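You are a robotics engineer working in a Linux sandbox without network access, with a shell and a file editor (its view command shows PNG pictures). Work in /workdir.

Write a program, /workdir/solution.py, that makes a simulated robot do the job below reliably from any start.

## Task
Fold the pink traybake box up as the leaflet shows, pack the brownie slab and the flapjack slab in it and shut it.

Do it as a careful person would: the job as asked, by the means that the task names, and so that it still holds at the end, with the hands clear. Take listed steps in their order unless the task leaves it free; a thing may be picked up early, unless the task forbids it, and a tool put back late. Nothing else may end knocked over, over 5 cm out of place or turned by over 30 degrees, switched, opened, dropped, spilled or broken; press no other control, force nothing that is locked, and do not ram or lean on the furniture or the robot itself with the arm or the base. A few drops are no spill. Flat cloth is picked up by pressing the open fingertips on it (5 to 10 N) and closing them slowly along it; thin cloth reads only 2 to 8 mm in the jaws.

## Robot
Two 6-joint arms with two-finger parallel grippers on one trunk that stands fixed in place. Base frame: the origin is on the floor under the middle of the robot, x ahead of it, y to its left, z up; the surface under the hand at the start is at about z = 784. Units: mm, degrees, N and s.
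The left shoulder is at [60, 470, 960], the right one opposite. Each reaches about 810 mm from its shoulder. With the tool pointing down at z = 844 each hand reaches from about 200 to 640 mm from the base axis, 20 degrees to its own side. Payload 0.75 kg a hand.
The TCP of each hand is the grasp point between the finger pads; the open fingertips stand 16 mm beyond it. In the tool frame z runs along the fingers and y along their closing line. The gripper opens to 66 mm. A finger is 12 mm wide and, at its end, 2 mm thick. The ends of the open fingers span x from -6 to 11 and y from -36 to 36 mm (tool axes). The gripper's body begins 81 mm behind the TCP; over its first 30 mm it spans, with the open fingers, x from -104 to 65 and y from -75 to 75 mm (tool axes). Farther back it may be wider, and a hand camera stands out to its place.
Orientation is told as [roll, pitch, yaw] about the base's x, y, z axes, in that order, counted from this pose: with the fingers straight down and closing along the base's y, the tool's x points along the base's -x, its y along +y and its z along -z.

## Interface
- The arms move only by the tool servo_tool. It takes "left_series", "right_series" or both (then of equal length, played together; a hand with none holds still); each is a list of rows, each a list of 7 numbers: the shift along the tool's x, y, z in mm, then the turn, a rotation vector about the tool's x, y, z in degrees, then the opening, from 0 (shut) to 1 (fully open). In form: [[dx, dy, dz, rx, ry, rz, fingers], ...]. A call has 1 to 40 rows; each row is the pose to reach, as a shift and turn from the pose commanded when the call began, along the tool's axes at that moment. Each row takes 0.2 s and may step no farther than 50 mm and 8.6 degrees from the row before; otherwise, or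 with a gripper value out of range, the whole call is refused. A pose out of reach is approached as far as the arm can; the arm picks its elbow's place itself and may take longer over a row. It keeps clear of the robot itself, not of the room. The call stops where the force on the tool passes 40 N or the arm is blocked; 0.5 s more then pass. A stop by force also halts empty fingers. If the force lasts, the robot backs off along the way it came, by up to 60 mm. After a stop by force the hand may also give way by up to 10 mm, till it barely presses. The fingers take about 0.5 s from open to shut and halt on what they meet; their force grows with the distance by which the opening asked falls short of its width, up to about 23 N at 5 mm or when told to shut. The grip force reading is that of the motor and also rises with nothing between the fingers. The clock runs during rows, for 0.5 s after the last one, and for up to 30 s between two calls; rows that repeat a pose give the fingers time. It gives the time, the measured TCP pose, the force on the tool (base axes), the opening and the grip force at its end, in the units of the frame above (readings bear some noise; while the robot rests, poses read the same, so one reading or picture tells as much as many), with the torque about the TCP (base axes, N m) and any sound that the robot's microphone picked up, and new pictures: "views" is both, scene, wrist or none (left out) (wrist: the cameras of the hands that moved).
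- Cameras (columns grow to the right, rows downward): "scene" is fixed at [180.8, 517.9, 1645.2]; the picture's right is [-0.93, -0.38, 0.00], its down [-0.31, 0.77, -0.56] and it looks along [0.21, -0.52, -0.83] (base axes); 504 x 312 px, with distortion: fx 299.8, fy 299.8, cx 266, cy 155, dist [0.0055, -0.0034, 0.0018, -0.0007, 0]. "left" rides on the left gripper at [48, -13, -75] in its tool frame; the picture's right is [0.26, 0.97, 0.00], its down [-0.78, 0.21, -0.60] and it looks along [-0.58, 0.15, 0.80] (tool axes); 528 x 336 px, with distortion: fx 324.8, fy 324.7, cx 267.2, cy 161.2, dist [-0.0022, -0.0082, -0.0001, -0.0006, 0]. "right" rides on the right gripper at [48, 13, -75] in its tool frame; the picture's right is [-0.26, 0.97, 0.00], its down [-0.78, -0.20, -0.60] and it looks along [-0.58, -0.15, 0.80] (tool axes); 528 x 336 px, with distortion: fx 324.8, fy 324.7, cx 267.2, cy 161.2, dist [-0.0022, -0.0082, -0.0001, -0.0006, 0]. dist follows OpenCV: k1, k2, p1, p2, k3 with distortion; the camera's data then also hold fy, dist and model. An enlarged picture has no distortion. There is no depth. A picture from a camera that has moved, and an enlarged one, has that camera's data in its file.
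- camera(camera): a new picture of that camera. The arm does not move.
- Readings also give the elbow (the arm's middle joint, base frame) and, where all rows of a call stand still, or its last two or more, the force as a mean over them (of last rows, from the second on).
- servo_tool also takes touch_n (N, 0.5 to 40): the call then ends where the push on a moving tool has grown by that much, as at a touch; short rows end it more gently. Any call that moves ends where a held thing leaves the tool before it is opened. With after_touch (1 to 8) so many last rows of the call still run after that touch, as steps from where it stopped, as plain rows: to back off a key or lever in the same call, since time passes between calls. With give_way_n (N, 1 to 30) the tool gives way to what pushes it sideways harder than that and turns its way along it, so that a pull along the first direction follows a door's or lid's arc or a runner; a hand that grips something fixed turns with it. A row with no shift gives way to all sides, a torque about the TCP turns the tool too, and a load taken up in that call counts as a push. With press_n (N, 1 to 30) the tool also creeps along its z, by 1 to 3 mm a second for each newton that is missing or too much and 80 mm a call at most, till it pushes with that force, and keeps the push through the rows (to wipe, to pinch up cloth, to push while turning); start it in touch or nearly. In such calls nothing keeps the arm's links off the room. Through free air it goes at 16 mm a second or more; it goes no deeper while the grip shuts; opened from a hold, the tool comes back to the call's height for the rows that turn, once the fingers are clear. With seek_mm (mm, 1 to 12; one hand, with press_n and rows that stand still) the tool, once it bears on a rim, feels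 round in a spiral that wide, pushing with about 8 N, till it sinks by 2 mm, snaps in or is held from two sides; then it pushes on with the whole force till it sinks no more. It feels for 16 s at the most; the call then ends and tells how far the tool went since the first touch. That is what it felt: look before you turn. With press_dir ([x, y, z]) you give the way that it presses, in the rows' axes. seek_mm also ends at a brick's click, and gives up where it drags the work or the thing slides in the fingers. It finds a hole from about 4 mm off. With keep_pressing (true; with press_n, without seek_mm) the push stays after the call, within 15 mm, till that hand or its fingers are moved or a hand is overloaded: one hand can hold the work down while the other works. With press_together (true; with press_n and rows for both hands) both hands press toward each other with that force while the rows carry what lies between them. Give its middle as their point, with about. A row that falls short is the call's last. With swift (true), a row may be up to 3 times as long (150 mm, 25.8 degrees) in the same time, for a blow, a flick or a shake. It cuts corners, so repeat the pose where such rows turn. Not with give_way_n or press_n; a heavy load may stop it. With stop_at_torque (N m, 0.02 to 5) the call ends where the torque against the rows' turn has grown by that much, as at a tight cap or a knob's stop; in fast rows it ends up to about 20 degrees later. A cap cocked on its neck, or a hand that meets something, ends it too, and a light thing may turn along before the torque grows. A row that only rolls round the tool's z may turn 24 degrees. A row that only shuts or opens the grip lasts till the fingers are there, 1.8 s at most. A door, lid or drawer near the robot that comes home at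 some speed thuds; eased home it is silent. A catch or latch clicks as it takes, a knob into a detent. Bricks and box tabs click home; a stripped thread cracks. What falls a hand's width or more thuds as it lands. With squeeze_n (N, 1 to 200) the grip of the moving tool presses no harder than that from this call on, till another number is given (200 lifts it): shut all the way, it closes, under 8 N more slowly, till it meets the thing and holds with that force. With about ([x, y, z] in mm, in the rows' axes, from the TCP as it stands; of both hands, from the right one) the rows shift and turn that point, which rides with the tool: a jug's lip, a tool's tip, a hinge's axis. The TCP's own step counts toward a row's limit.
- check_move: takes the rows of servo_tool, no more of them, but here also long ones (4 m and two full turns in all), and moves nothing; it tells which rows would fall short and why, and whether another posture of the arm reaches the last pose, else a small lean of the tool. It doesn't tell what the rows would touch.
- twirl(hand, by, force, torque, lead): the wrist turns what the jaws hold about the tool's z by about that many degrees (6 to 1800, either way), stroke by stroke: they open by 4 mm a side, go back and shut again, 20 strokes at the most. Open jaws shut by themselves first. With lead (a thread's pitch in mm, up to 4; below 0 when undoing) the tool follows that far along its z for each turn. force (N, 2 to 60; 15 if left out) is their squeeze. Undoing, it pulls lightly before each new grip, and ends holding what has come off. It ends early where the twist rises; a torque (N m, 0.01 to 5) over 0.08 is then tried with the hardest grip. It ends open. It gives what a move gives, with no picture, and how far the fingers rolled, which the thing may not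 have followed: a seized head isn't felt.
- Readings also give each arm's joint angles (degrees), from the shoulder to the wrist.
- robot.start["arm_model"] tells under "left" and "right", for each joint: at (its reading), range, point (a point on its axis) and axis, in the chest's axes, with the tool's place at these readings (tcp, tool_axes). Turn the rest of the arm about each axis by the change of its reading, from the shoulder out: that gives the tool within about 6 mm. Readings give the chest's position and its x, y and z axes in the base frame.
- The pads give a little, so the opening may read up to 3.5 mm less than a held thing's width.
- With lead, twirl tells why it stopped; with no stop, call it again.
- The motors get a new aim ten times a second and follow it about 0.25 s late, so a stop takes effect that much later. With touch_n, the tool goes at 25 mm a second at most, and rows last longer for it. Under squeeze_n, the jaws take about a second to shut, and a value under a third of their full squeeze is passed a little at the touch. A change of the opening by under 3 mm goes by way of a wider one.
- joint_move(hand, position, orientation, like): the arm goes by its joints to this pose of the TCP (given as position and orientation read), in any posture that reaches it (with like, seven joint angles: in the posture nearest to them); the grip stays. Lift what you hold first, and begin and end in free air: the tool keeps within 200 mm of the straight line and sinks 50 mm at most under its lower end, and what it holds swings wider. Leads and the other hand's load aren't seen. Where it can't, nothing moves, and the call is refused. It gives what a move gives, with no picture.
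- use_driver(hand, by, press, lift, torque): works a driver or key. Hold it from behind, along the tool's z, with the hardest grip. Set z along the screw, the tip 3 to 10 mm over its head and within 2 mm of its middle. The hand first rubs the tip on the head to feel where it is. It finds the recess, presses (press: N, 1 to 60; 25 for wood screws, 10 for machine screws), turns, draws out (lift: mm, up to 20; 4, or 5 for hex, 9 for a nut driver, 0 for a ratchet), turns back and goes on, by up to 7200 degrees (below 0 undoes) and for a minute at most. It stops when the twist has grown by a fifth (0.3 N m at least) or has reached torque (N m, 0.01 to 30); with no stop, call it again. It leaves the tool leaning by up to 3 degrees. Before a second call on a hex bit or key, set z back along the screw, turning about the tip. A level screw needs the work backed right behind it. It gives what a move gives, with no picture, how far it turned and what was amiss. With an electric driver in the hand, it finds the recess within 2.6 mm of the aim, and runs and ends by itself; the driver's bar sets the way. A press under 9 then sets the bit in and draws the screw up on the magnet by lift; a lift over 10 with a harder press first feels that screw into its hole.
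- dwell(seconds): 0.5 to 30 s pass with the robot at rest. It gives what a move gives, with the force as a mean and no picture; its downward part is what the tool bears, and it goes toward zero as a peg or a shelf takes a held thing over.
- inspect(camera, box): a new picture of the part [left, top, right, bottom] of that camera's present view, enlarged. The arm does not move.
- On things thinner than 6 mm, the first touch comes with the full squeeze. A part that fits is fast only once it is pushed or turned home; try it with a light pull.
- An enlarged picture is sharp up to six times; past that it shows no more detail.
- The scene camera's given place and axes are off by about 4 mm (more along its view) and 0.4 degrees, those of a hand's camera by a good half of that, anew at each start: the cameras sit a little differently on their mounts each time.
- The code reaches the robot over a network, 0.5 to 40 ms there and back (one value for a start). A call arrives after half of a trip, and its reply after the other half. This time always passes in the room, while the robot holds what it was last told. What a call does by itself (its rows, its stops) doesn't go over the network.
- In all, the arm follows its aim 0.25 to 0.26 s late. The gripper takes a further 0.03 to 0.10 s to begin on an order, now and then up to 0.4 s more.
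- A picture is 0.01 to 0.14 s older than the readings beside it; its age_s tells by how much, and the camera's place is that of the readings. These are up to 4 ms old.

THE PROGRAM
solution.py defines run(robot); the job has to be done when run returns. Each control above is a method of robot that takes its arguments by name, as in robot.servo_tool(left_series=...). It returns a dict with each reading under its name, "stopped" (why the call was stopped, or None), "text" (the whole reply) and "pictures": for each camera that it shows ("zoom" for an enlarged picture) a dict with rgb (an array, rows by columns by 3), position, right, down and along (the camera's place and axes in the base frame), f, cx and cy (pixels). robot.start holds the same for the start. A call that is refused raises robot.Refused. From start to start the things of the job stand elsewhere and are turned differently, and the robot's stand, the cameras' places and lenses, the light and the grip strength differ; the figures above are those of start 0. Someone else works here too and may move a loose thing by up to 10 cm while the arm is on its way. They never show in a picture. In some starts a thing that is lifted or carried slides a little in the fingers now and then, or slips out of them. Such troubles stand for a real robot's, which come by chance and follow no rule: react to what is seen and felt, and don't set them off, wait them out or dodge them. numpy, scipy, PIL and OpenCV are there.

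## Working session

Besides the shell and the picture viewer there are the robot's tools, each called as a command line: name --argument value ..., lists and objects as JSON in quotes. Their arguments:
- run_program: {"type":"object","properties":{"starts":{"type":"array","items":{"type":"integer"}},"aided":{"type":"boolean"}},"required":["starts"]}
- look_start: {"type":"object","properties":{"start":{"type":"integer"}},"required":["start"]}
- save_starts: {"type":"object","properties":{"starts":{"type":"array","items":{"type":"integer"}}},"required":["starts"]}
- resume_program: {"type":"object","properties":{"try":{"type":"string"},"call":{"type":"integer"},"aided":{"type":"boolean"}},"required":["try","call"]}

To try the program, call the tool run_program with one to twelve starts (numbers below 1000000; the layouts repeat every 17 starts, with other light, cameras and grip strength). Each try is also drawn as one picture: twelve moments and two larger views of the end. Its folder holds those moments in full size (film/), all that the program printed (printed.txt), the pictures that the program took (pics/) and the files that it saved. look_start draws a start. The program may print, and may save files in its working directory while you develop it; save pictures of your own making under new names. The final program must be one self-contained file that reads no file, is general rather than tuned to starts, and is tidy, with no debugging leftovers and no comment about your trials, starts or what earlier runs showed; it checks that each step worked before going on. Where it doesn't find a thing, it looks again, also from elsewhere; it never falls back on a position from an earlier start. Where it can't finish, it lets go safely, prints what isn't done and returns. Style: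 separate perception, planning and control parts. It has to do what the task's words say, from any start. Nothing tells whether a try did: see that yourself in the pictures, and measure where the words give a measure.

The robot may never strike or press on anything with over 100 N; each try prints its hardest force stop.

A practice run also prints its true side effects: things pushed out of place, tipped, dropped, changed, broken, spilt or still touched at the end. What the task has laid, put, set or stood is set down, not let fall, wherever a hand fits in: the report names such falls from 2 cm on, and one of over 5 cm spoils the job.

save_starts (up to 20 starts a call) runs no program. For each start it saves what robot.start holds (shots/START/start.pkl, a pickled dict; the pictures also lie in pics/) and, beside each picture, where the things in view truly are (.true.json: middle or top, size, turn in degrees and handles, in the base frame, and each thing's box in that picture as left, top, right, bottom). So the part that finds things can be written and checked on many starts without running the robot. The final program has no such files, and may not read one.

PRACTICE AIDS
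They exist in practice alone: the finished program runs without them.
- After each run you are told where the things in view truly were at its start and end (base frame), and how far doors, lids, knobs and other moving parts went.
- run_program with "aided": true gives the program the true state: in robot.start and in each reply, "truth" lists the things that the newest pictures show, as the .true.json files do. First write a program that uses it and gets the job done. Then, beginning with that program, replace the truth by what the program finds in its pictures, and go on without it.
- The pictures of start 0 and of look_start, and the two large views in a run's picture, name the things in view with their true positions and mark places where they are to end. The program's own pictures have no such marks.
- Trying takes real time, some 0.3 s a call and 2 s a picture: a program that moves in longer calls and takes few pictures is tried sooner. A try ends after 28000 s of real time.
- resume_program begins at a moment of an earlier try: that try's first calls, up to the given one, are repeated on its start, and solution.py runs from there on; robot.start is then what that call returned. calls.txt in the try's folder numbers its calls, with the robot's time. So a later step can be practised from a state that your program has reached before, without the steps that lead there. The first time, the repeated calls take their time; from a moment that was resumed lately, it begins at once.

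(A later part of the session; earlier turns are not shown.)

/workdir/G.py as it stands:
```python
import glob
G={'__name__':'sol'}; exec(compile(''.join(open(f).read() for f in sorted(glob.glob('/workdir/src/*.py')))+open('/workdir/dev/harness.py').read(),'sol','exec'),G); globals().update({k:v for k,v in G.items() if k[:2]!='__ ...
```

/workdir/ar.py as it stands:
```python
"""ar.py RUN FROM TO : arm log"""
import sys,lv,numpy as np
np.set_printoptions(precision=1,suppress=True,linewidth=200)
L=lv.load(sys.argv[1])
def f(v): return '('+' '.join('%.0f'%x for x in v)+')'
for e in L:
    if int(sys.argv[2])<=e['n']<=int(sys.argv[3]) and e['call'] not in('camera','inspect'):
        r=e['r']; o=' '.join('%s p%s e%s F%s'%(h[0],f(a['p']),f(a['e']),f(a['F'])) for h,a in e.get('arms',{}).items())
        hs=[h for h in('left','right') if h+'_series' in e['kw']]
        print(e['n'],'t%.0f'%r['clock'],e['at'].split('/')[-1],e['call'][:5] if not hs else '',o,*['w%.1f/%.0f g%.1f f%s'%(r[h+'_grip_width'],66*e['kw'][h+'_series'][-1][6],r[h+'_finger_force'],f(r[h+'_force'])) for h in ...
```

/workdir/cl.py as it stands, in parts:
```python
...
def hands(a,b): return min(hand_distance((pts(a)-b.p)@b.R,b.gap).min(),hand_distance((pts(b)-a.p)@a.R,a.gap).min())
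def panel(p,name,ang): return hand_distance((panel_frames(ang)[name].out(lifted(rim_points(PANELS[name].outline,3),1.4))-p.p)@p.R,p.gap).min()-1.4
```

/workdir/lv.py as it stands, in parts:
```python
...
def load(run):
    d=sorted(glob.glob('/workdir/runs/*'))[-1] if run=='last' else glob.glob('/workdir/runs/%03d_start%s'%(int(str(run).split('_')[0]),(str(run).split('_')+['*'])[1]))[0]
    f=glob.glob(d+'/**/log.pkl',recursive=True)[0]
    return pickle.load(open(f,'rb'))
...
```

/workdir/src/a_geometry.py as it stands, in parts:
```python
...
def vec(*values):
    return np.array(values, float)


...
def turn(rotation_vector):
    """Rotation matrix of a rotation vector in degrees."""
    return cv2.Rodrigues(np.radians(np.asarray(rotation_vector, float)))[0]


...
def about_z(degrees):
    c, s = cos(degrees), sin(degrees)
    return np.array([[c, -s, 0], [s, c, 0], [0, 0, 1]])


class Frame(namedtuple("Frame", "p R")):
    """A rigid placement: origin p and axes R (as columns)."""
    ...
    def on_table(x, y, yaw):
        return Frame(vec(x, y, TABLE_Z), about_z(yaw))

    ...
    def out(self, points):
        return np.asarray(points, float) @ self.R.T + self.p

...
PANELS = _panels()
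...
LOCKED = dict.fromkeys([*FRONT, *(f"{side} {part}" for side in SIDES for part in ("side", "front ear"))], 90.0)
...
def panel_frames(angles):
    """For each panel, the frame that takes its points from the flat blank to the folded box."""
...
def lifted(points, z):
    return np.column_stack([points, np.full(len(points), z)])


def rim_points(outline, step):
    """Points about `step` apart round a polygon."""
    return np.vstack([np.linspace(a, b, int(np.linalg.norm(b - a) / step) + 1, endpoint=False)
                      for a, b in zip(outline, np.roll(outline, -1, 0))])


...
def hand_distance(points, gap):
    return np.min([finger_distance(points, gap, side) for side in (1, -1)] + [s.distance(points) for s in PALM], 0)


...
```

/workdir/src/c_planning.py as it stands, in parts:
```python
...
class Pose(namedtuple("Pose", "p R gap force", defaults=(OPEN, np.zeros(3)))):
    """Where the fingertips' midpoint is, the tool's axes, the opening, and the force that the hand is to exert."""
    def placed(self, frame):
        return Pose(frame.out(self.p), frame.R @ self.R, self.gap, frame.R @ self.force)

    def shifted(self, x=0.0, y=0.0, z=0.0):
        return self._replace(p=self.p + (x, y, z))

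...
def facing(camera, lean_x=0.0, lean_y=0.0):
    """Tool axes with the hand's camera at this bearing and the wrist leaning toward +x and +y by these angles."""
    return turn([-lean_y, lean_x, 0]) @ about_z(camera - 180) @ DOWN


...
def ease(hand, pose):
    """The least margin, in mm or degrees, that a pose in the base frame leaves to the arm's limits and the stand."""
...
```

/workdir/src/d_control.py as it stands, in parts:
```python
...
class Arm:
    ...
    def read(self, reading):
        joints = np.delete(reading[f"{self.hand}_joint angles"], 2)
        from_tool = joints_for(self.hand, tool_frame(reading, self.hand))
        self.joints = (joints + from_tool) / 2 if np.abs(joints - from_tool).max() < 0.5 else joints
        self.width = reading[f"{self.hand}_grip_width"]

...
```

View /workdir/pics/m.png

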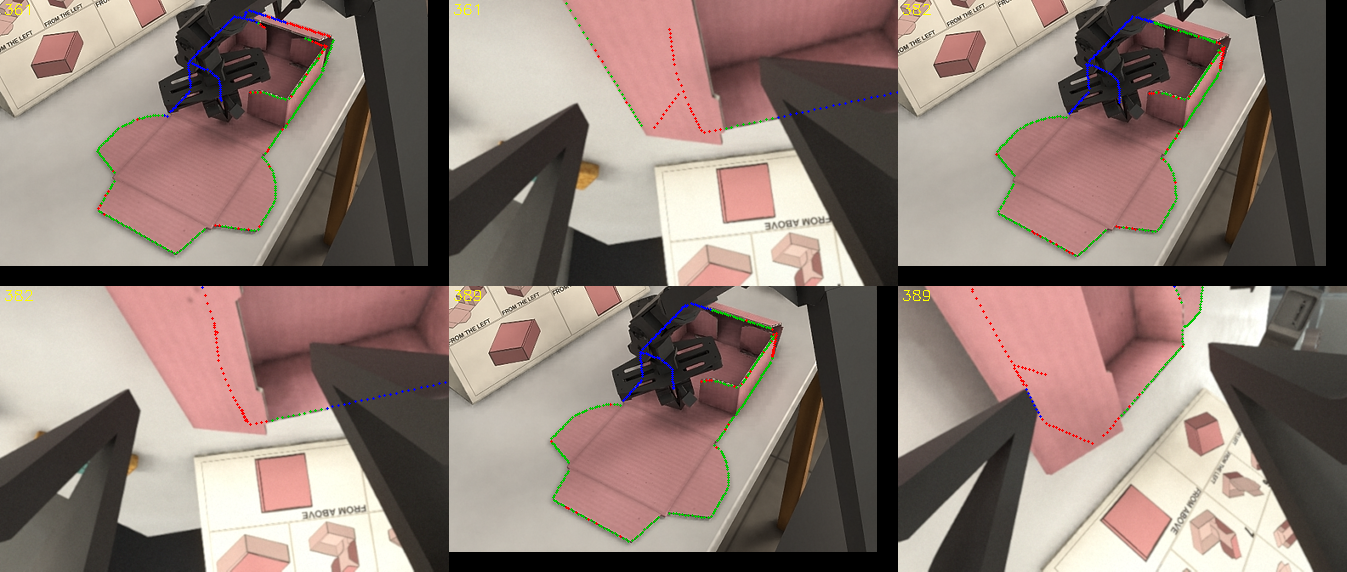

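```bash
cd /workdir && diff keep/r50/e_job.py src/e_job.py | grep '^<' | head -40; diff keep/r50/c_planning.py src/c_planning.py | grep '^<'; for s in "73 345 380" "81 333 362" "82 349 378" "71 330 340"; do echo "# $s"; set -- $s; python3 ar.py 61_$1 $2 $3 | grep roll_front | cut -c1-130; done
```

```text
<         self.ensure("lock the inner wall's tabs", lambda: self.locked, self.roll_front, tries=4)
<     def roll_front(self, attempt):
<         self.rig.clicks = 0
<         over_wall = wall_squeeze(2, 22).shifted(y=4)
<             start, *path = front_roll(self.angles)
<             self.hover("right", start.shifted(y=-25))
<             self.move("right", start.shifted(y=-20), start)
<             self.rig.settle("right")
<             self.move("right", *path, step=10)
<             self.angles.update(zip(FRONT, (60, 55, 55)))
<         else:
<             self.hover("right", over_wall.opened(50).shifted(y=10))
<             self.move("right", over_wall.opened(50).shifted(y=10))
<         self.move("right", over_wall, wall_squeeze(6, 12))
<         for _ in range(3):
<             # Rocking takes the tabs over the base to their slots; sliding down then draws them in.
<             self.move("right", wall_squeeze(14), wall_squeeze(14), wall_squeeze(-2), squeeze_n=200)
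<             self.move("right", wall_squeeze(0), squeeze_n=12)
<             self.move("right", wall_squeeze(0).pressing(19))
<             if self.rig.clicks >= 2:
<                 self.angles.update(LOCKED)
<                 break
<             self.move("right", *[wall_squeeze(0, 16)] * 2)
<         self.move("right", *[self.pose("right").pressing(0).opened(30)] * 2, squeeze_n=200)
<         self.rise("right")
<         self.look(*FRONT[:1 if self.rig.clicks >= 2 else 3])
<         if self.angles["front wall"] > 83 and (self.rig.clicks >= 2 or attempt):
<         self.move("left", *[lid_hold(a) for a in (80, 85, 90)], lid_hold(90).pressing(11), step=5)
<         self.rig.wait(12)
<     def spot(wall, fold):
<         frame = panel_frames(dict(zip(FRONT, (wall, fold / 2, fold / 2))))["inner wall"]
<         return frame.out([*spot_on("inner wall", -8, 42), 0]), frame.R[:, 2]
<     folded = angles["wall top"] + angles["inner wall"]
<     path = [finger_at(spot(*stage)[0], facing(180, -10, -36), 1, 50.0 if folded < 40 else OPEN)
<             for stage in np.linspace((angles["front wall"], folded), (82, max(folded, 34)), 4)]
<         tip, inward = spot(wall, np.clip(folded, fold, 148))
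<         R = facing(180, np.interp(fold, (70, 148), (-10, -20)), -lean)
<         path.append(finger_at(tip, R, 1, min((tip[1] + 77.9 + 40 * cos(wall)) / cos(lean), OPEN)).pressing(-3 * inward[2]))
<     return [path[0].shifted(*(-25 * spot(angles["front wall"], folded)[1]))] + path
<     return Pose(vec(-8, -71, 25), facing(180, -20, -lean), gap)
# 73 345 380
345 t664 roll_front  r p(-9 -190 54) e(-3 -2 -1) F(0 0 0) w50.1/50 g0.1 f(-3 -2 0)  
347 t671 roll_front   w32.5/31 g2.8 f(2 7 2)  stopped in row 26 (right hand): the held thing left the tool
348 t672 roll_front  r p(-2 -63 37) e(6 -0 10) F(0 0 -2) w0.0/0 g25.6 f(4 -3 16) w31.4/31 g1.6 f(-2 -6 1)  
349 t673 roll_front   w22.7/22 g1.2 f(-1 -2 -0)  stopped in row 3 (right hand): the held thing left the tool;
350 t674 roll_front  r p(-4 -66 34) e(4 2 9) F(0 0 0) w0.0/0 g25.6 f(2 0 19) w22.7/22 g1.6 f(0 -2 3)  
351 t675 roll_front   w16.8/15 g3.7 f(-3 -3 -1)  stopped in row 3 (right hand): the held thing left the tool;
352 t677 roll_front  r p(-3 -67 26) e(5 2 6) F(0 0 0) w0.0/0 g25.9 f(1 0 19) w17.1/15 g4.9 f(0 -3 5)  
353 t678 roll_front  r p(-3 -70 25) e(5 2 5) F(0 0 0) w8.7/0 g32.6 f(2 3 2)  
354 t681 roll_front  r p(-4 -72 23) e(4 1 3) F(0 0 -22) w9.0/0 g33.7 f(2 2 23)  
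355 t683 roll_front  r p(-11 -69 13) e(-3 0 -7) F(0 0 0) w17.9/15 g0.6 f(-0 1 -1)  
356 t684 roll_front  r p(-12 -71 10) e(-4 1 -10) F(0 0 0) w9.0/0 g33.0 f(4 9 0)  
357 t687 roll_front  r p(-17 -74 5) e(-9 -1 -15) F(0 0 -22) w9.8/0 g32.8 f(-1 -2 17)  
358 t689 roll_front  r p(-9 -71 14) e(-1 1 -6) F(0 0 0) w66.1/66 g0.1 f(1 4 -2)  
368 t702 roll_front  r p(-13 -88 55) e(-2 -1 -0) F(0 0 0) w65.8/66 g0.0 f(-2 -2 -1)  
370 t707 roll_front   w44.2/41 g0.5 f(-1 -2 1)  
371 t708 roll_front  r p(-10 -61 25) e(-1 1 -2) F(0 0 -2) w29.7/31 g2.9 f(1 -0 4)  
372 t710 roll_front  r p(-9 -66 23) e(-1 2 -2) F(0 0 0) w22.1/22 g1.6 f(-1 -4 0)  
373 t712 roll_front  r p(-9 -68 21) e(-1 2 1) F(0 0 0) w18.5/15 g0.0 f(-2 -4 0)  
374 t713 roll_front  r p(-8 -70 21) e(0 3 1) F(0 0 0) w8.7/0 g33.0 f(1 0 0)  
375 t716 roll_front  r p(-9 -71 20) e(-1 2 -0) F(0 0 -22) w9.0/0 g33.6 f(-0 -2 22)  
376 t718 roll_front  r p(-16 -67 13) e(-8 2 -7) F(0 0 0) w15.7/15 g3.7 f(-3 -4 -1)  
377 t719 roll_front  r p(-14 -70 9) e(-6 3 -11) F(0 0 0) w9.0/0 g33.1 f(4 8 -5)  
378 t722 roll_front  r p(-18 -72 5) e(-10 0 -15) F(0 0 -22) w9.0/0 g33.5 f(-2 -4 14)  
379 t724 roll_front  r p(-13 -67 17) e(-5 5 -3) F(0 0 0) w65.8/66 g0.8 f(-2 -1 -2)  
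# 81 333 362
334 t667 roll_front  r p(-7 -61 34) e(1 1 6) F(0 0 -2) w32.0/31 g1.5 f(-1 -3 1)  
335 t668 roll_front   w25.0/22 g2.8 f(-3 -6 1)  stopped in row 3 (right hand): the held thing left the tool;
336 t669 roll_front  r p(-6 -66 32) e(2 2 7) F(0 0 0) w0.0/0 g17.9 f(-0 1 20) w25.5/22 g0.5 f(0 0 3)  
337 t670 roll_front  r p(-5 -67 32) e(3 2 12) F(0 0 0) w18.2/15 g13.7 f(-1 0 12)  
338 t672 roll_front  r p(-5 -68 31) e(3 5 11) F(0 0 0) w17.4/0 g22.6 f(-1 -2 5)  
339 t675 roll_front  r p(-5 -67 30) e(3 5 10) F(0 0 -22) w19.8/0 g23.0 f(0 -1 24)  
340 t676 roll_front  r p(-5 -68 27) e(3 1 7) F(0 0 0) w16.1/15 g5.7 f(-3 -4 8)  
341 t678 roll_front  r p(-5 -69 27) e(3 4 7) F(0 0 0) w14.3/0 g23.2 f(-1 -3 2)  
342 t681 roll_front  r p(-5 -69 26) e(3 4 6) F(0 0 -22) w15.6/0 g22.8 f(7 13 27)  
343 t683 roll_front  r p(-10 -72 12) e(-2 0 -8) F(0 0 0) w66.0/66 g0.2 f(-1 -1 -2)  
353 t695 roll_front  r p(-13 -86 55) e(-3 0 0) F(0 0 0) w66.0/66 g0.1 f(-0 -0 -2)  
355 t699 roll_front   w41.3/41 g0.3 f(-4 -8 1)  
356 t701 roll_front  r p(-6 -64 29) e(2 -1 1) F(0 0 -2) w31.7/31 g0.9 f(-4 -8 -0)  
357 t702 roll_front   w22.6/22 g0.3 f(-4 -7 0)  stopped in row 3 (right hand): the held thing left the tool;
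358 t704 roll_front  r p(-4 -67 29) e(4 0 4) F(0 0 0) w0.0/0 g17.6 f(-0 0 21) w22.1/22 g1.0 f(1 2 2)  
359 t705 roll_front  r p(-4 -69 26) e(4 0 6) F(0 0 0) w16.1/15 g4.6 f(-3 -6 7)  
360 t706 roll_front  r p(-4 -70 27) e(4 2 7) F(0 0 0) w13.8/0 g23.4 f(-0 -2 5)  
361 t710 roll_front  r p(-5 -73 18) e(3 -0 -2) F(0 0 -22) w9.4/0 g22.7 f(3 3 21)  
362 t712 roll_front  r p(-8 -74 12) e(0 -2 -8) F(0 0 0) w66.0/66 g0.0 f(3 4 -0)  
# 82 349 378
349 t690 roll_front  r p(-6 -61 33) e(2 1 5) F(0 0 -2) w31.6/31 g0.5 f(2 5 2)  
350 t691 roll_front  r p(-5 -65 32) e(3 3 7) F(0 0 0) w22.3/22 g2.5 f(4 6 2)  
351 t693 roll_front  r p(-5 -67 32) e(3 2 12) F(0 0 0) w18.0/15 g15.9 f(-2 -1 9)  
352 t694 roll_front  r p(-5 -68 32) e(3 5 12) F(0 0 0) w17.1/0 g28.1 f(1 1 4)  
353 t697 roll_front  r p(-5 -68 31) e(3 5 11) F(0 0 -22) w19.1/0 g28.3 f(2 3 26)  
354 t699 roll_front  r p(-7 -68 23) e(1 2 3) F(0 0 0) w17.1/15 g7.4 f(-0 -0 -0)  
355 t700 roll_front  r p(-8 -69 25) e(0 4 5) F(0 0 0) w14.2/0 g18.1 f(3 5 -1)  
356 t703 roll_front  r p(-9 -70 21) e(-1 2 1) F(0 0 -22) w14.5/0 g18.3 f(1 0 21)  
357 t705 roll_front  r p(-13 -69 21) e(-5 4 1) F(0 0 0) w65.8/66 g1.4 f(-3 -2 -2)  
366 t717 roll_front  r p(-12 -88 53) e(-2 -1 -2) F(0 0 0) w65.5/66 g0.0 f(-1 -2 -1)  
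368 t721 roll_front   w44.1/41 g0.0 f(-2 -6 2)  
369 t723 roll_front  r p(-6 -63 28) e(2 -0 0) F(0 0 -2) w31.9/31 g1.2 f(3 2 2)  
370 t724 roll_front  r p(-5 -67 27) e(3 1 2) F(0 0 0) w22.3/22 g1.1 f(3 2 -0)  
371 t725 roll_front   w15.7/15 g1.9 f(-2 -5 0)  stopped in row 4 (right hand): the held thing left the tool;
372 t726 roll_front  r p(-5 -69 27) e(3 -0 7) F(0 0 0) w0.0/0 g21.6 f(-2 2 22) w15.9/15 g3.4 f(-2 -6 3)  
373 t727 roll_front  r p(-5 -70 27) e(3 2 7) F(0 0 0) w13.3/0 g20.8 f(-0 -0 4)  
374 t730 roll_front  r p(-5 -71 25) e(3 1 5) F(0 0 -22) w13.0/0 g20.2 f(1 2 27)  
375 t732 roll_front  r p(-8 -70 16) e(-0 -1 -4) F(0 0 0) w15.1/15 g0.2 f(1 3 -1)  
376 t733 roll_front  r p(-8 -72 15) e(0 0 -5) F(0 0 0) w8.7/0 g28.1 f(3 6 -0)  
377 t736 roll_front  r p(-7 -74 14) e(1 -1 -6) F(0 0 -22) w9.3/0 g27.6 f(-1 -3 19)  
378 t738 roll_front  r p(-9 -73 17) e(-1 -0 -3) F(0 0 0) w66.1/66 g0.1 f(-1 -3 -0)  
# 71 330 340
331 t659 roll_front  r p(-8 -60 29) e(-0 2 2) F(0 0 -2) w31.9/31 g0.8 f(3 3 2)  
332 t661 roll_front   w25.1/22 g1.4 f(0 1 1)  stopped in row 3 (right hand): the held thing left the tool;
333 t662 roll_front  r p(-8 -64 28) e(0 3 3) F(0 0 0) w0.0/0 g21.4 f(0 -0 20) w25.1/22 g1.0 f(2 3 2)  
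334 t664 roll_front  r p(-8 -67 28) e(0 2 8) F(0 0 0) w16.9/15 g11.0 f(-4 -4 6)  
335 t665 roll_front  r p(-8 -68 28) e(0 5 8) F(0 0 0) w15.3/0 g27.2 f(-2 -3 6)  
336 t668 roll_front  r p(-8 -67 27) e(0 5 7) F(0 0 -22) w16.5/0 g27.2 f(3 5 24)  
337 t670 roll_front  r p(-7 -70 19) e(1 -1 -1) F(0 0 0) w15.3/15 g0.1 f(1 0 -1)  
338 t672 roll_front  r p(-8 -71 19) e(0 2 -1) F(0 0 0) w9.0/0 g27.3 f(4 10 0)  
339 t674 roll_front  r p(-8 -71 18) e(0 1 -2) F(0 0 -22) w9.2/0 g26.5 f(2 2 18)  
340 t676 roll_front  r p(-8 -72 19) e(-0 0 -1) F(0 0 0) w65.8/66 g0.0 f(1 2 0)  
```

```bash
cd /workdir && cat cl.py; cat dry.py
```

```text
from G import *
def surf(P):
    h=ConvexHull(P); E={tuple(sorted((s[i],s[j]))) for s in h.simplices for i,j in ((0,1),(1,2),(0,2))}
    return np.vstack([np.linspace(P[a],P[b],int(np.linalg.norm(P[a]-P[b])/8)+2) for a,b in E])
FS=surf(FINGER.points); PS=np.vstack([surf(s.points) for s in PALM])
def pts(p): return np.vstack([(FS+p.gap/2*EY)*(1,s,1) for s in (1,-1)]+[PS])@p.R.T+p.p
def hands(a,b): return min(hand_distance((pts(a)-b.p)@b.R,b.gap).min(),hand_distance((pts(b)-a.p)@a.R,a.gap).min())
def panel(p,name,ang): return hand_distance((panel_frames(ang)[name].out(lifted(rim_points(PANELS[name].outline,3),1.4))-p.p)@p.R,p.gap).min()-1.4
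"""dry.py [x y yaw]: run the built solution.py on a fake robot, report clearances"""
import sys,pickle,numpy as np
G={'__name__':'sol'}; exec(compile(open('/workdir/solution.py').read(),'solution.py','exec'),G); globals().update({k:v for k,v in G.items() if k[0]!='_'})
G['DRY']=True; G['VERBOSE']=0
def surf(P):
    h=ConvexHull(P); E={tuple(sorted((s[i],s[j]))) for s in h.simplices for i,j in ((0,1),(1,2),(0,2))}
    return np.vstack([np.linspace(P[a],P[b],int(np.linalg.norm(P[a]-P[b])/12)+2) for a,b in E])
FS=surf(FINGER.points); PS=np.vstack([surf(s.points) for s in PALM])
def pts(p): return np.vstack([(FS+p.gap/2*EY)*(1,s,1) for s in (1,-1)]+[PS])@p.R.T+p.p
def fill(o):
    g=np.mgrid[o[:,0].min():o[:,0].max():10,o[:,1].min():o[:,1].max():10].reshape(2,-1).T
    return lifted(np.vstack([rim_points(o,4),[p for p in g if cv2.pointPolygonTest(o.astype('float32'),tuple(map(float,p)),False)>=0] or o]),1.4)
PP={n:fill(p.outline) for n,p in PANELS.items()}
FR=[]
class Fake:
    Refused=RuntimeError
    def __init__(s): s.start=pickle.load(open('/workdir/shots/11/start.pkl','rb'))
    def attach(s,job): s.job=job
    def dwell(s,**k): return {}
F=Fake(); SEQ={}; F.t=0; F.mv=[]
_c=Arm.command
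def command(a,pose,moving=True):
    SEQ.setdefault(a.hand,[]).append(pose); return _c(a,pose,moving)
Arm.command=command
def send(rig,commands,options):
    job=JOB[0]; n=len(next(iter(SEQ.values()),[])); W={}
    def note(k,v,lim):
        if v<lim: W[k]=min(W.get(k,1e9),v)
    fr=panel_frames(job.angles); names=[f.name for f in traceback.extract_stack()]
    mv=[]; f=sys._getframe()
    while f:
        if f.f_code.co_name in('act','pinch') and 'name' in f.f_locals and not mv: mv=[f.f_locals['name']]
        f=f.f_back
    if 'raise_front' in names or 'roll_front' in names or 'grip_wall' in names: mv=['front wall']
    if {'lift_lid','lower_lid','tuck_flap','press_lid'}&set(names) or ('raise_back' in names and 'stroke' in names): mv=mv+['back wall']
    if 'swing' in names or 'hold' in names: mv=[]
    for i in range(n):
        P={h:SEQ[h][i] if h in SEQ else rig.arms[h].pose for h in HANDS}
        P={h:p.opened(60) if p.gap==0 and 'pinch' in names and h=='left' else p for h,p in P.items()}
        note('hands',hand_distance((pts(P['left'])-P['right'].p)@P['right'].R,P['right'].gap).min(),12)
        for h in SEQ:
            p=P[h]; X=pts(p); q=rig.arms[h].model.readings_for(p)
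            note(h[0]+'.elbow',q[2],30); note(h[0]+'.q4',q[4],15); note(h[0]+'.q4max',124-q[4],4); note(h[0]+'.q3',172-abs(q[3]),40); note(h[0]+'.q5',172-abs(q[5]),12)
            note(h[0]+'.platform',np.maximum(X[:,0]-182,X[:,2]-833).min(),15); note(h[0]+'.palmz',X[-len(PS):,2].min()-784,20)
            note(h[0]+'.leaflet',(590+(X[:,2]-784)*.35-X[:,0]).min(),0)
            if 'drag' not in names or 'hold' in names or 'grip_wall' in names:
                for m in PANELS:
                    Q=fr[m].out(PP[m])
                    if any(hangs_on(m,c) for c in mv) or Q[:,2].max()<4: continue
                    note(h[0]+':'+short(m),hand_distance((job.frame.out(Q)-p.p)@p.R,p.gap).min()-1.4,3)
    F.t+=.2*len(next(iter(commands.values())))+.5; rig.reply={'clock':F.t}
    if W: print('  ',where(),' '.join('%s=%.0f'%kv for kv in W.items()))
    for h,c in commands.items():
        a=rig.arms[h]; a.commanded=Frame(*c[-1][:2]); a.joints=a.model.readings_for(a.pose)
        a.width=max(a.pose.gap,56 if 'pinch' in names and 'park' not in names else 46 if a.pose.gap==33 and h=='right' else 8 if job.locked and h=='right' and 15<a.pose.p[2]-784<40 else 0)
    rig.clicks=2
    SEQ.clear()
Rig._send=send
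def wait(rig,s): F.t+=s
Rig.wait=wait
def jump(rig,h,p):
    a=rig.arms[h]; a.joints=a.model.readings_for(p); a.restart(a.pose.gap,chain(h,a.joints).tool)
Rig.jump=jump
import json
N=int(sys.argv[1]); T={}
for c in ('scene','left','right'): T.update({t['name']:t for t in json.load(open('/workdir/shots/%d/pics/000_%s.true.json'%(N,c)))['things']})
SL={n:Frame.on_table(*T[n+' slab']['centre'][:2],T[n+' slab']['yaw']-90) if n+' slab' in T else Frame.on_table(330,-150,0) for n in SLABS}
def look(job,*ch):
    for c in ch[-1:]:
        if job.angles[c]>80: job.angles[c]=89.
    if ch==('near back ear','far back ear'): job.angles.update(dict.fromkeys(ch,78.))
Worker.look=Worker.sees=look
def study(job,_):
    job.park(*HANDS)
    if not job.found: t=T['pink traybake box']; job.frame=Frame.on_table(*t['centre'][:2],t['yaw']); job.found=True
    for hand,arm in job.rig.arms.items():
        job.park(OTHER[hand])
        for pose in viewpoints(arm.model,job.frame,8,[arm.joints]+[v.joints for v in job.views if v.hand==hand]):
            job.rig.swing(**{hand:pose}); job.views.append(View(hand,arm.joints,None,0))
    job.park(*HANDS)
Job.study_blank=study; Eyes.scene=Eyes.hand=lambda *a:None
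G['find_slab']=lambda p,n:SL[n]
def fs(p,n,s,l): SL[n]=s; return s
G['fit_slab']=fs
if len(sys.argv)>2: G['STEPS']=sys.argv[2:]
if len(sys.argv)>2 and 'pack' in sys.argv:
    def skip(job): job.angles.update({n:90. for n in CREASES if not hangs_on(n,'back wall')}); job.fixed=LOCKED; job.place=job.frame=work_place((70,115),104,job.slabs.values())
    G['STEPS']=['survey',skip,'pack']
G['run'](F)
```

```bash
cd /workdir && cat > t/p1.py <<'E'
import sys; sys.path.insert(0,"/workdir")
from cl import *
ang={**LOCKED,'near back ear':85,'far back ear':85}
others=['near side','far side','near back ear','far back ear']
top=panel_frames(ang)['wall top'].out(lifted(rim_points(PANELS['wall top'].outline,1.0),0))
def onto(x,y,R):
    p=Pose(vec(x,y,75),R,0.)
    while hand_distance((top-p.p)@R,0).min()>0: p=p.shifted(z=-0.5)
    return p
res=[]
B=[Frame.on_table(x,y,0) for x in (387,407) for y in (56,125)]
for cam,lx,ly,x in product((180,160,135,90,200),(-8,0,10,20),(48,55),(45,60)):
    R=turn([-ly,0,0])@facing(cam); R=about_z(-lx)@R
    L=onto(x,-83,R); el=min(ease('left',L.placed(b)) for b in B); cb=min(panel(L,n,ang) for n in others)
    if min(el,cb)<4: continue
    for rx,rl,ry in product((-8,-25,-40),(-20,-30),(0,)):
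        Rr=Pose(vec(rx,-72.5,22),facing(180,rl,ry),9.)
        er=min(ease('right',Rr.placed(b)) for b in B); h=hands(L,Rr)
        res.append((min(el,cb,er,h),cam,lx,ly,x,rx,rl,L.p[2],el,cb,er,h))
res=np.array(sorted(res,reverse=True)); np.set_printoptions(precision=0)
print('min cam lx ly x rx rl z | easeL box easeR hands'); print(res[:14]); print(res[(res[:,5]==-8)&(res[:,6]==-20)][:5]); print(res[(res[:,5]==-25)&(res[:,6]==-20)][:5])
E
python3 t/p1.py
```

```text
min cam lx ly x rx rl z | easeL box easeR hands
[[ 18.  90.  -8.  55.  45. -40. -30.  65.  19.  18.  34.  18.]
 [ 16. 180.   0.  48.  45. -40. -30.  62.  28.  16.  34.  18.]
 [ 15. 180.  -8.  55.  45. -40. -30.  62.  20.  15.  34.  18.]
 [ 14. 200.  -8.  55.  60. -40. -30.  64.  21.  15.  34.  14.]
 [ 14. 200.   0.  55.  45. -40. -30.  64.  28.  14.  34.  15.]
 [ 14. 135.  10.  48.  60. -40. -30.  64.  40.  14.  34.  14.]
 [ 13.  90.  -8.  48.  45. -40. -30.  64.  19.  21.  34.  13.]
 [ 13. 200.  10.  48.  45. -40. -30.  63.  39.  16.  34.  13.]
 [ 13. 180.   0.  55.  45. -40. -30.  62.  28.  13.  34.  20.]
 [ 13. 200.   0.  48.  60. -40. -30.  63.  30.  14.  34.  13.]
 [ 12. 135.  20.  55.  45. -40. -30.  66.  32.  12.  34.  16.]
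 [ 12. 180.  -8.  48.  45. -40. -30.  62.  19.  23.  34.  12.]
 [ 11. 135.  20.  48.  45. -40. -30.  64.  27.  18.  34.  11.]
 [ 11. 180.  -8.  48.  60. -25. -30.  62.  21.  11.  28.  12.]]
[[  6. 135.  20.  55.  45.  -8. -20.  66.  32.  12.   6.   8.]
 [  6.  90.  20.  48.  60.  -8. -20.  64.  16.   6.   6.   6.]
 [  6. 200.  10.  48.  60.  -8. -20.  63.  41.   7.   6.   6.]
 [  5. 135.  10.  55.  60.  -8. -20.  66.  37.  10.   6.   5.]
 [  5. 200.   0.  55.  60.  -8. -20.  64.  30.  10.   6.   5.]]
[[ 10. 200.  10.  55.  45. -25. -20.  64.  30.  11.  13.  10.]
 [  9. 135.  20.  55.  45. -25. -20.  66.  32.  12.  13.   9.]
 [  9.  90.   0.  48.  60. -25. -20.  64.  30.   9.  13.   9.]
 [  8. 200.   0.  55.  60. -25. -20.  64.  30.  10.  13.   8.]
 [  7. 160.  20.  55.  60. -25. -20.  64.  20.   8.  13.   7.]]
```

```bash
cd /workdir && python3 - <<'E'
s=open('t/p1.py').read()
s=s.replace("product((180,160,135,90,200),(-8,0,10,20),(48,55),(45,60))","product((180,135,90,210),(0,10,20,30),(36,42,48),(50,62))")
s=s.replace("product((-8,-25,-40),(-20,-30),(0,))","product((-15,-22,-28),(-24,-28),(0,))").replace("-72.5,22)","-72.5,25)")
s=s.replace("for b in B); h=","for b in B); er=min(er,panel(Rr,'near side',ang)+3); h=").replace("min(el,cb)<4","min(el,cb)<10")
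s=s.replace("print(res[(res[:,5]==-8)&(res[:,6]==-20)][:5]); print(res[(res[:,5]==-25)&(res[:,6]==-20)][:5])","print(res[res[:,3]==48][:4]); print(res[res[:,3]==42][:4]); print(res[res[:,5]==-15][:4])").replace("res[:14]","res[:6]")
open('t/p1.py','w').write(s)
E
python3 t/p1.py
```

```text
min cam lx ly x rx rl z | easeL box easeR hands
[[ 11.  90.  20.  42.  50. -15. -28.  64.  18.  11.  17.  14.]
 [ 11.  90.  20.  42.  50. -22. -24.  64.  18.  11.  16.  12.]
 [ 11.  90.  20.  42.  50. -22. -28.  64.  18.  11.  11.  17.]
 [ 11.  90.  10.  42.  50. -22. -28.  64.  40.  13.  11.  13.]
 [ 11.  90.  10.  36.  50. -22. -28.  64.  30.  14.  11.  12.]
 [ 11.  90.  20.  42.  50. -28. -24.  64.  18.  11.  11.  16.]]
[[  9. 210.  20.  48.  50. -22. -28.  64.  23.  10.  11.   9.]
 [  7. 210.  20.  48.  50. -15. -28.  64.  23.  10.  17.   7.]
 [  7. 210.  20.  48.  50. -28. -24.  64.  23.  10.  11.   7.]
 [  6. 210.  20.  48.  50. -28. -28.  64.  23.  10.   6.  11.]]
[[ 11.  90.  20.  42.  50. -15. -28.  64.  18.  11.  17.  14.]
 [ 11.  90.  20.  42.  50. -22. -24.  64.  18.  11.  16.  12.]
 [ 11.  90.  20.  42.  50. -22. -28.  64.  18.  11.  11.  17.]
 [ 11.  90.  10.  42.  50. -22. -28.  64.  40.  13.  11.  13.]]
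[[ 11.  90.  20.  42.  50. -15. -28.  64.  18.  11.  17.  14.]
 [ 11.  90.  20.  36.  50. -15. -28.  64.  11.  12.  17.  11.]
 [  9.  90.  10.  42.  50. -15. -28.  64.  40.  13.  17.   9.]
 [  7.  90.  20.  42.  50. -15. -24.  64.  18.  11.  15.   7.]]
```

```bash
cd /workdir && sed -e 's/facing(180,rl,ry)/facing(0,rl,ry)/; s/(0,10,20,30),(36,42,48)/(-10,0,10),(30,36,42,48)/' t/p1.py > t/p2.py && python3 t/p2.py
```

```text
min cam lx ly x rx rl z | easeL box easeR hands
[[ 14. 210.  10.  48.  50. -22. -28.  64.  39.  18.  14.  14.]
 [ 13. 210.  10.  48.  50. -28. -24.  64.  39.  18.  14.  13.]
 [ 12. 135.  10.  48.  62. -22. -28.  64.  39.  13.  14.  12.]
 [ 12. 135.  10.  48.  62. -28. -24.  64.  39.  13.  14.  12.]
 [ 12. 210.  10.  36.  62. -22. -28.  62.  21.  12.  14.  12.]
 [ 12. 210.  10.  42.  62. -15. -28.  64.  31.  12.  19.  12.]]
[[ 14. 210.  10.  48.  50. -22. -28.  64.  39.  18.  14.  14.]
 [ 13. 210.  10.  48.  50. -28. -24.  64.  39.  18.  14.  13.]
 [ 12. 135.  10.  48.  62. -22. -28.  64.  39.  13.  14.  12.]
 [ 12. 135.  10.  48.  62. -28. -24.  64.  39.  13.  14.  12.]]
[[ 12. 210.  10.  42.  62. -15. -28.  64.  31.  12.  19.  12.]
 [ 12. 210.  10.  42.  62. -22. -24.  64.  31.  12.  18.  12.]
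 [ 12. 210.  10.  42.  62. -22. -28.  64.  31.  12.  14.  15.]
 [ 12. 210.  10.  42.  62. -28. -24.  64.  31.  12.  14.  15.]]
[[ 12. 210.  10.  42.  62. -15. -28.  64.  31.  12.  19.  12.]
 [ 11. 135.  10.  48.  62. -15. -28.  64.  39.  13.  19.  11.]
 [ 10. 210.  10.  48.  50. -15. -28.  64.  39.  18.  19.  10.]
 [ 10.  90.  10.  42.  50. -15. -28.  64.  40.  13.  19.  10.]]
```

```bash
cd /workdir && cat > t/p3.py <<'E'
import sys; sys.path.insert(0,"/workdir")
from cl import *
ang={**LOCKED,'near back ear':85,'far back ear':85}
F=panel_frames(ang)
rim=lambda ns,s=3: np.vstack([F[n].out(lifted(rim_points(PANELS[n].outline,s),1.4)) for n in ns])
O=rim(['near side','far side','near back ear','far back ear'])
top=F['wall top'].out(lifted(rim_points(PANELS['wall top'].outline,1.0),0))
B=[Frame.on_table(x,y,0) for x,y in ((402,65),(392,120))]
def make(v):
    x,way,tilt,cam,rx,rl,rz=v
    R=about_z(way)@turn([-tilt,0,0])@facing(cam); d=R[:,2]
    p=Pose(vec(x+d[0]/-d[1]*8,-72-8,72),R,0.)
    for _ in range(5): p=p.shifted(z=-hand_distance((top-p.p)@R,0).min())
    return p,Pose(vec(rx,-72.5,rz),facing(180,rl,-3),9.)
def parts(v):
    L,Rr=make(v); c=lambda p:hand_distance((O-p.p)@p.R,p.gap).min()-1.4
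    return np.array([min(ease('left',L.placed(b)) for b in B)+5,min(ease('right',Rr.placed(b)) for b in B)+5,c(L)+3,c(Rr)+5,hands(L,Rr)])
lo,hi=vec(-62,-40,28,60,-40,-45,22),vec(62,60,56,300,45,-10,34)
rng=np.random.default_rng(int(sys.argv[1])); P=[(parts(v).min(),v) for v in rng.uniform(lo,hi,(500,7))]; P.sort(key=lambda a:-a[0])
np.set_printoptions(precision=0)
for s,v in P[:5]:
    for it in range(350):
        w=np.clip(v+rng.normal(size=7)*(hi-lo)*0.08*(1-it/400),lo,hi); t=parts(w).min()
        if t>s: s,v=t,w
    print(v,parts(v),make(v)[0].p)
E
(OMP_NUM_THREADS=1 python3 t/p3.py 1 > /tmp/a1 &  OMP_NUM_THREADS=1 python3 t/p3.py 2 > /tmp/a2; wait); echo "x way tilt cam rx rl rz | easeL easeR boxL boxR hands"; cat /tmp/a1 /tmp/a2
```

```text
x way tilt cam rx rl rz | easeL easeR boxL boxR hands
[ 21. -34.  44. 121. -10. -32.  23.] [27. 41. 18. 16. 17.] [ 16. -80.  65.]
[ 51. -30.  50.  63. -15. -29.  27.] [19. 42. 19. 19. 20.] [ 46. -80.  66.]
[ 62.  -9.  55. 134.  36. -35.  25.] [44. 35. 14. 14. 14.] [ 61. -80.  66.]
[ 31. -26.  54. 215.  -8. -30.  22.] [42. 41. 19. 20. 19.] [ 27. -80.  65.]
[ 37. -22.  56. 223. -27. -17.  24.] [40. 35. 18. 21. 18.] [ 34. -80.  66.]
[ 43. -23.  42. 109. -22. -25.  31.] [34. 44. 19. 19. 19.] [ 39. -80.  65.]
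[ 42. -24.  42. 109. -25. -23.  30.] [32. 44. 19. 19. 19.] [ 38. -80.  65.]
[ 43. -26.  39. 107. -12. -31.  29.] [26. 42. 19. 20. 19.] [ 39. -80.  65.]
[ 31. -28.  53. 128. -34. -16.  29.] [37. 36. 18. 19. 18.] [ 27. -80.  66.]
[ 42. -16.  49. 116.  -9. -30.  22.] [51. 42. 18. 20. 18.] [ 40. -80.  66.]
```

```bash
cd /workdir && cat > t/w.py <<'E'
import sys; sys.path.insert(0,"/workdir")
import lv,glob
for d in sorted(sum([glob.glob('runs/%03d_*'%int(a)) for a in sys.argv[1:]],[])):
    r=d[5:8].lstrip('0')+'_'+d.split('start')[1]; L=lv.load(r)
    print(r,' '.join('%.0f%s'%(e['r']['right_grip_width'],'*' if e['r'].get('heard') else '') for e in L if e['tag']=='lock_front' and e['call']=='servo_tool' and 'right_series' in e['kw'] and 1<e['r']['right_grip_width']<24 and (e['kw']['right_series'][-1][6]==0 or e['r'].get('heard'))))
E
python3 t/w.py 48 49
```

```text
48_18 11 8 9*
48_20 15 14 15 10 9 9*
48_22 11 9 9*
48_24 12 11 11 8* 9 9
48_26 15 14 15 8 9 9*
48_30 8 9 9*
48_31 10 8 8 8* 9 9
48_32 8 9 9*
49_23 12 12 12 8 9 9*
49_25 12 11 12 8 9 9*
49_35 12 11 12 8* 9 9
49_39 14 14 14 9 9 9*
49_43 12 11 11 8 9 9*
49_46 12 11 11 8* 9 9
49_47 16 15 16 8 9 9*
49_49 13 12 13 8 9 9*
```

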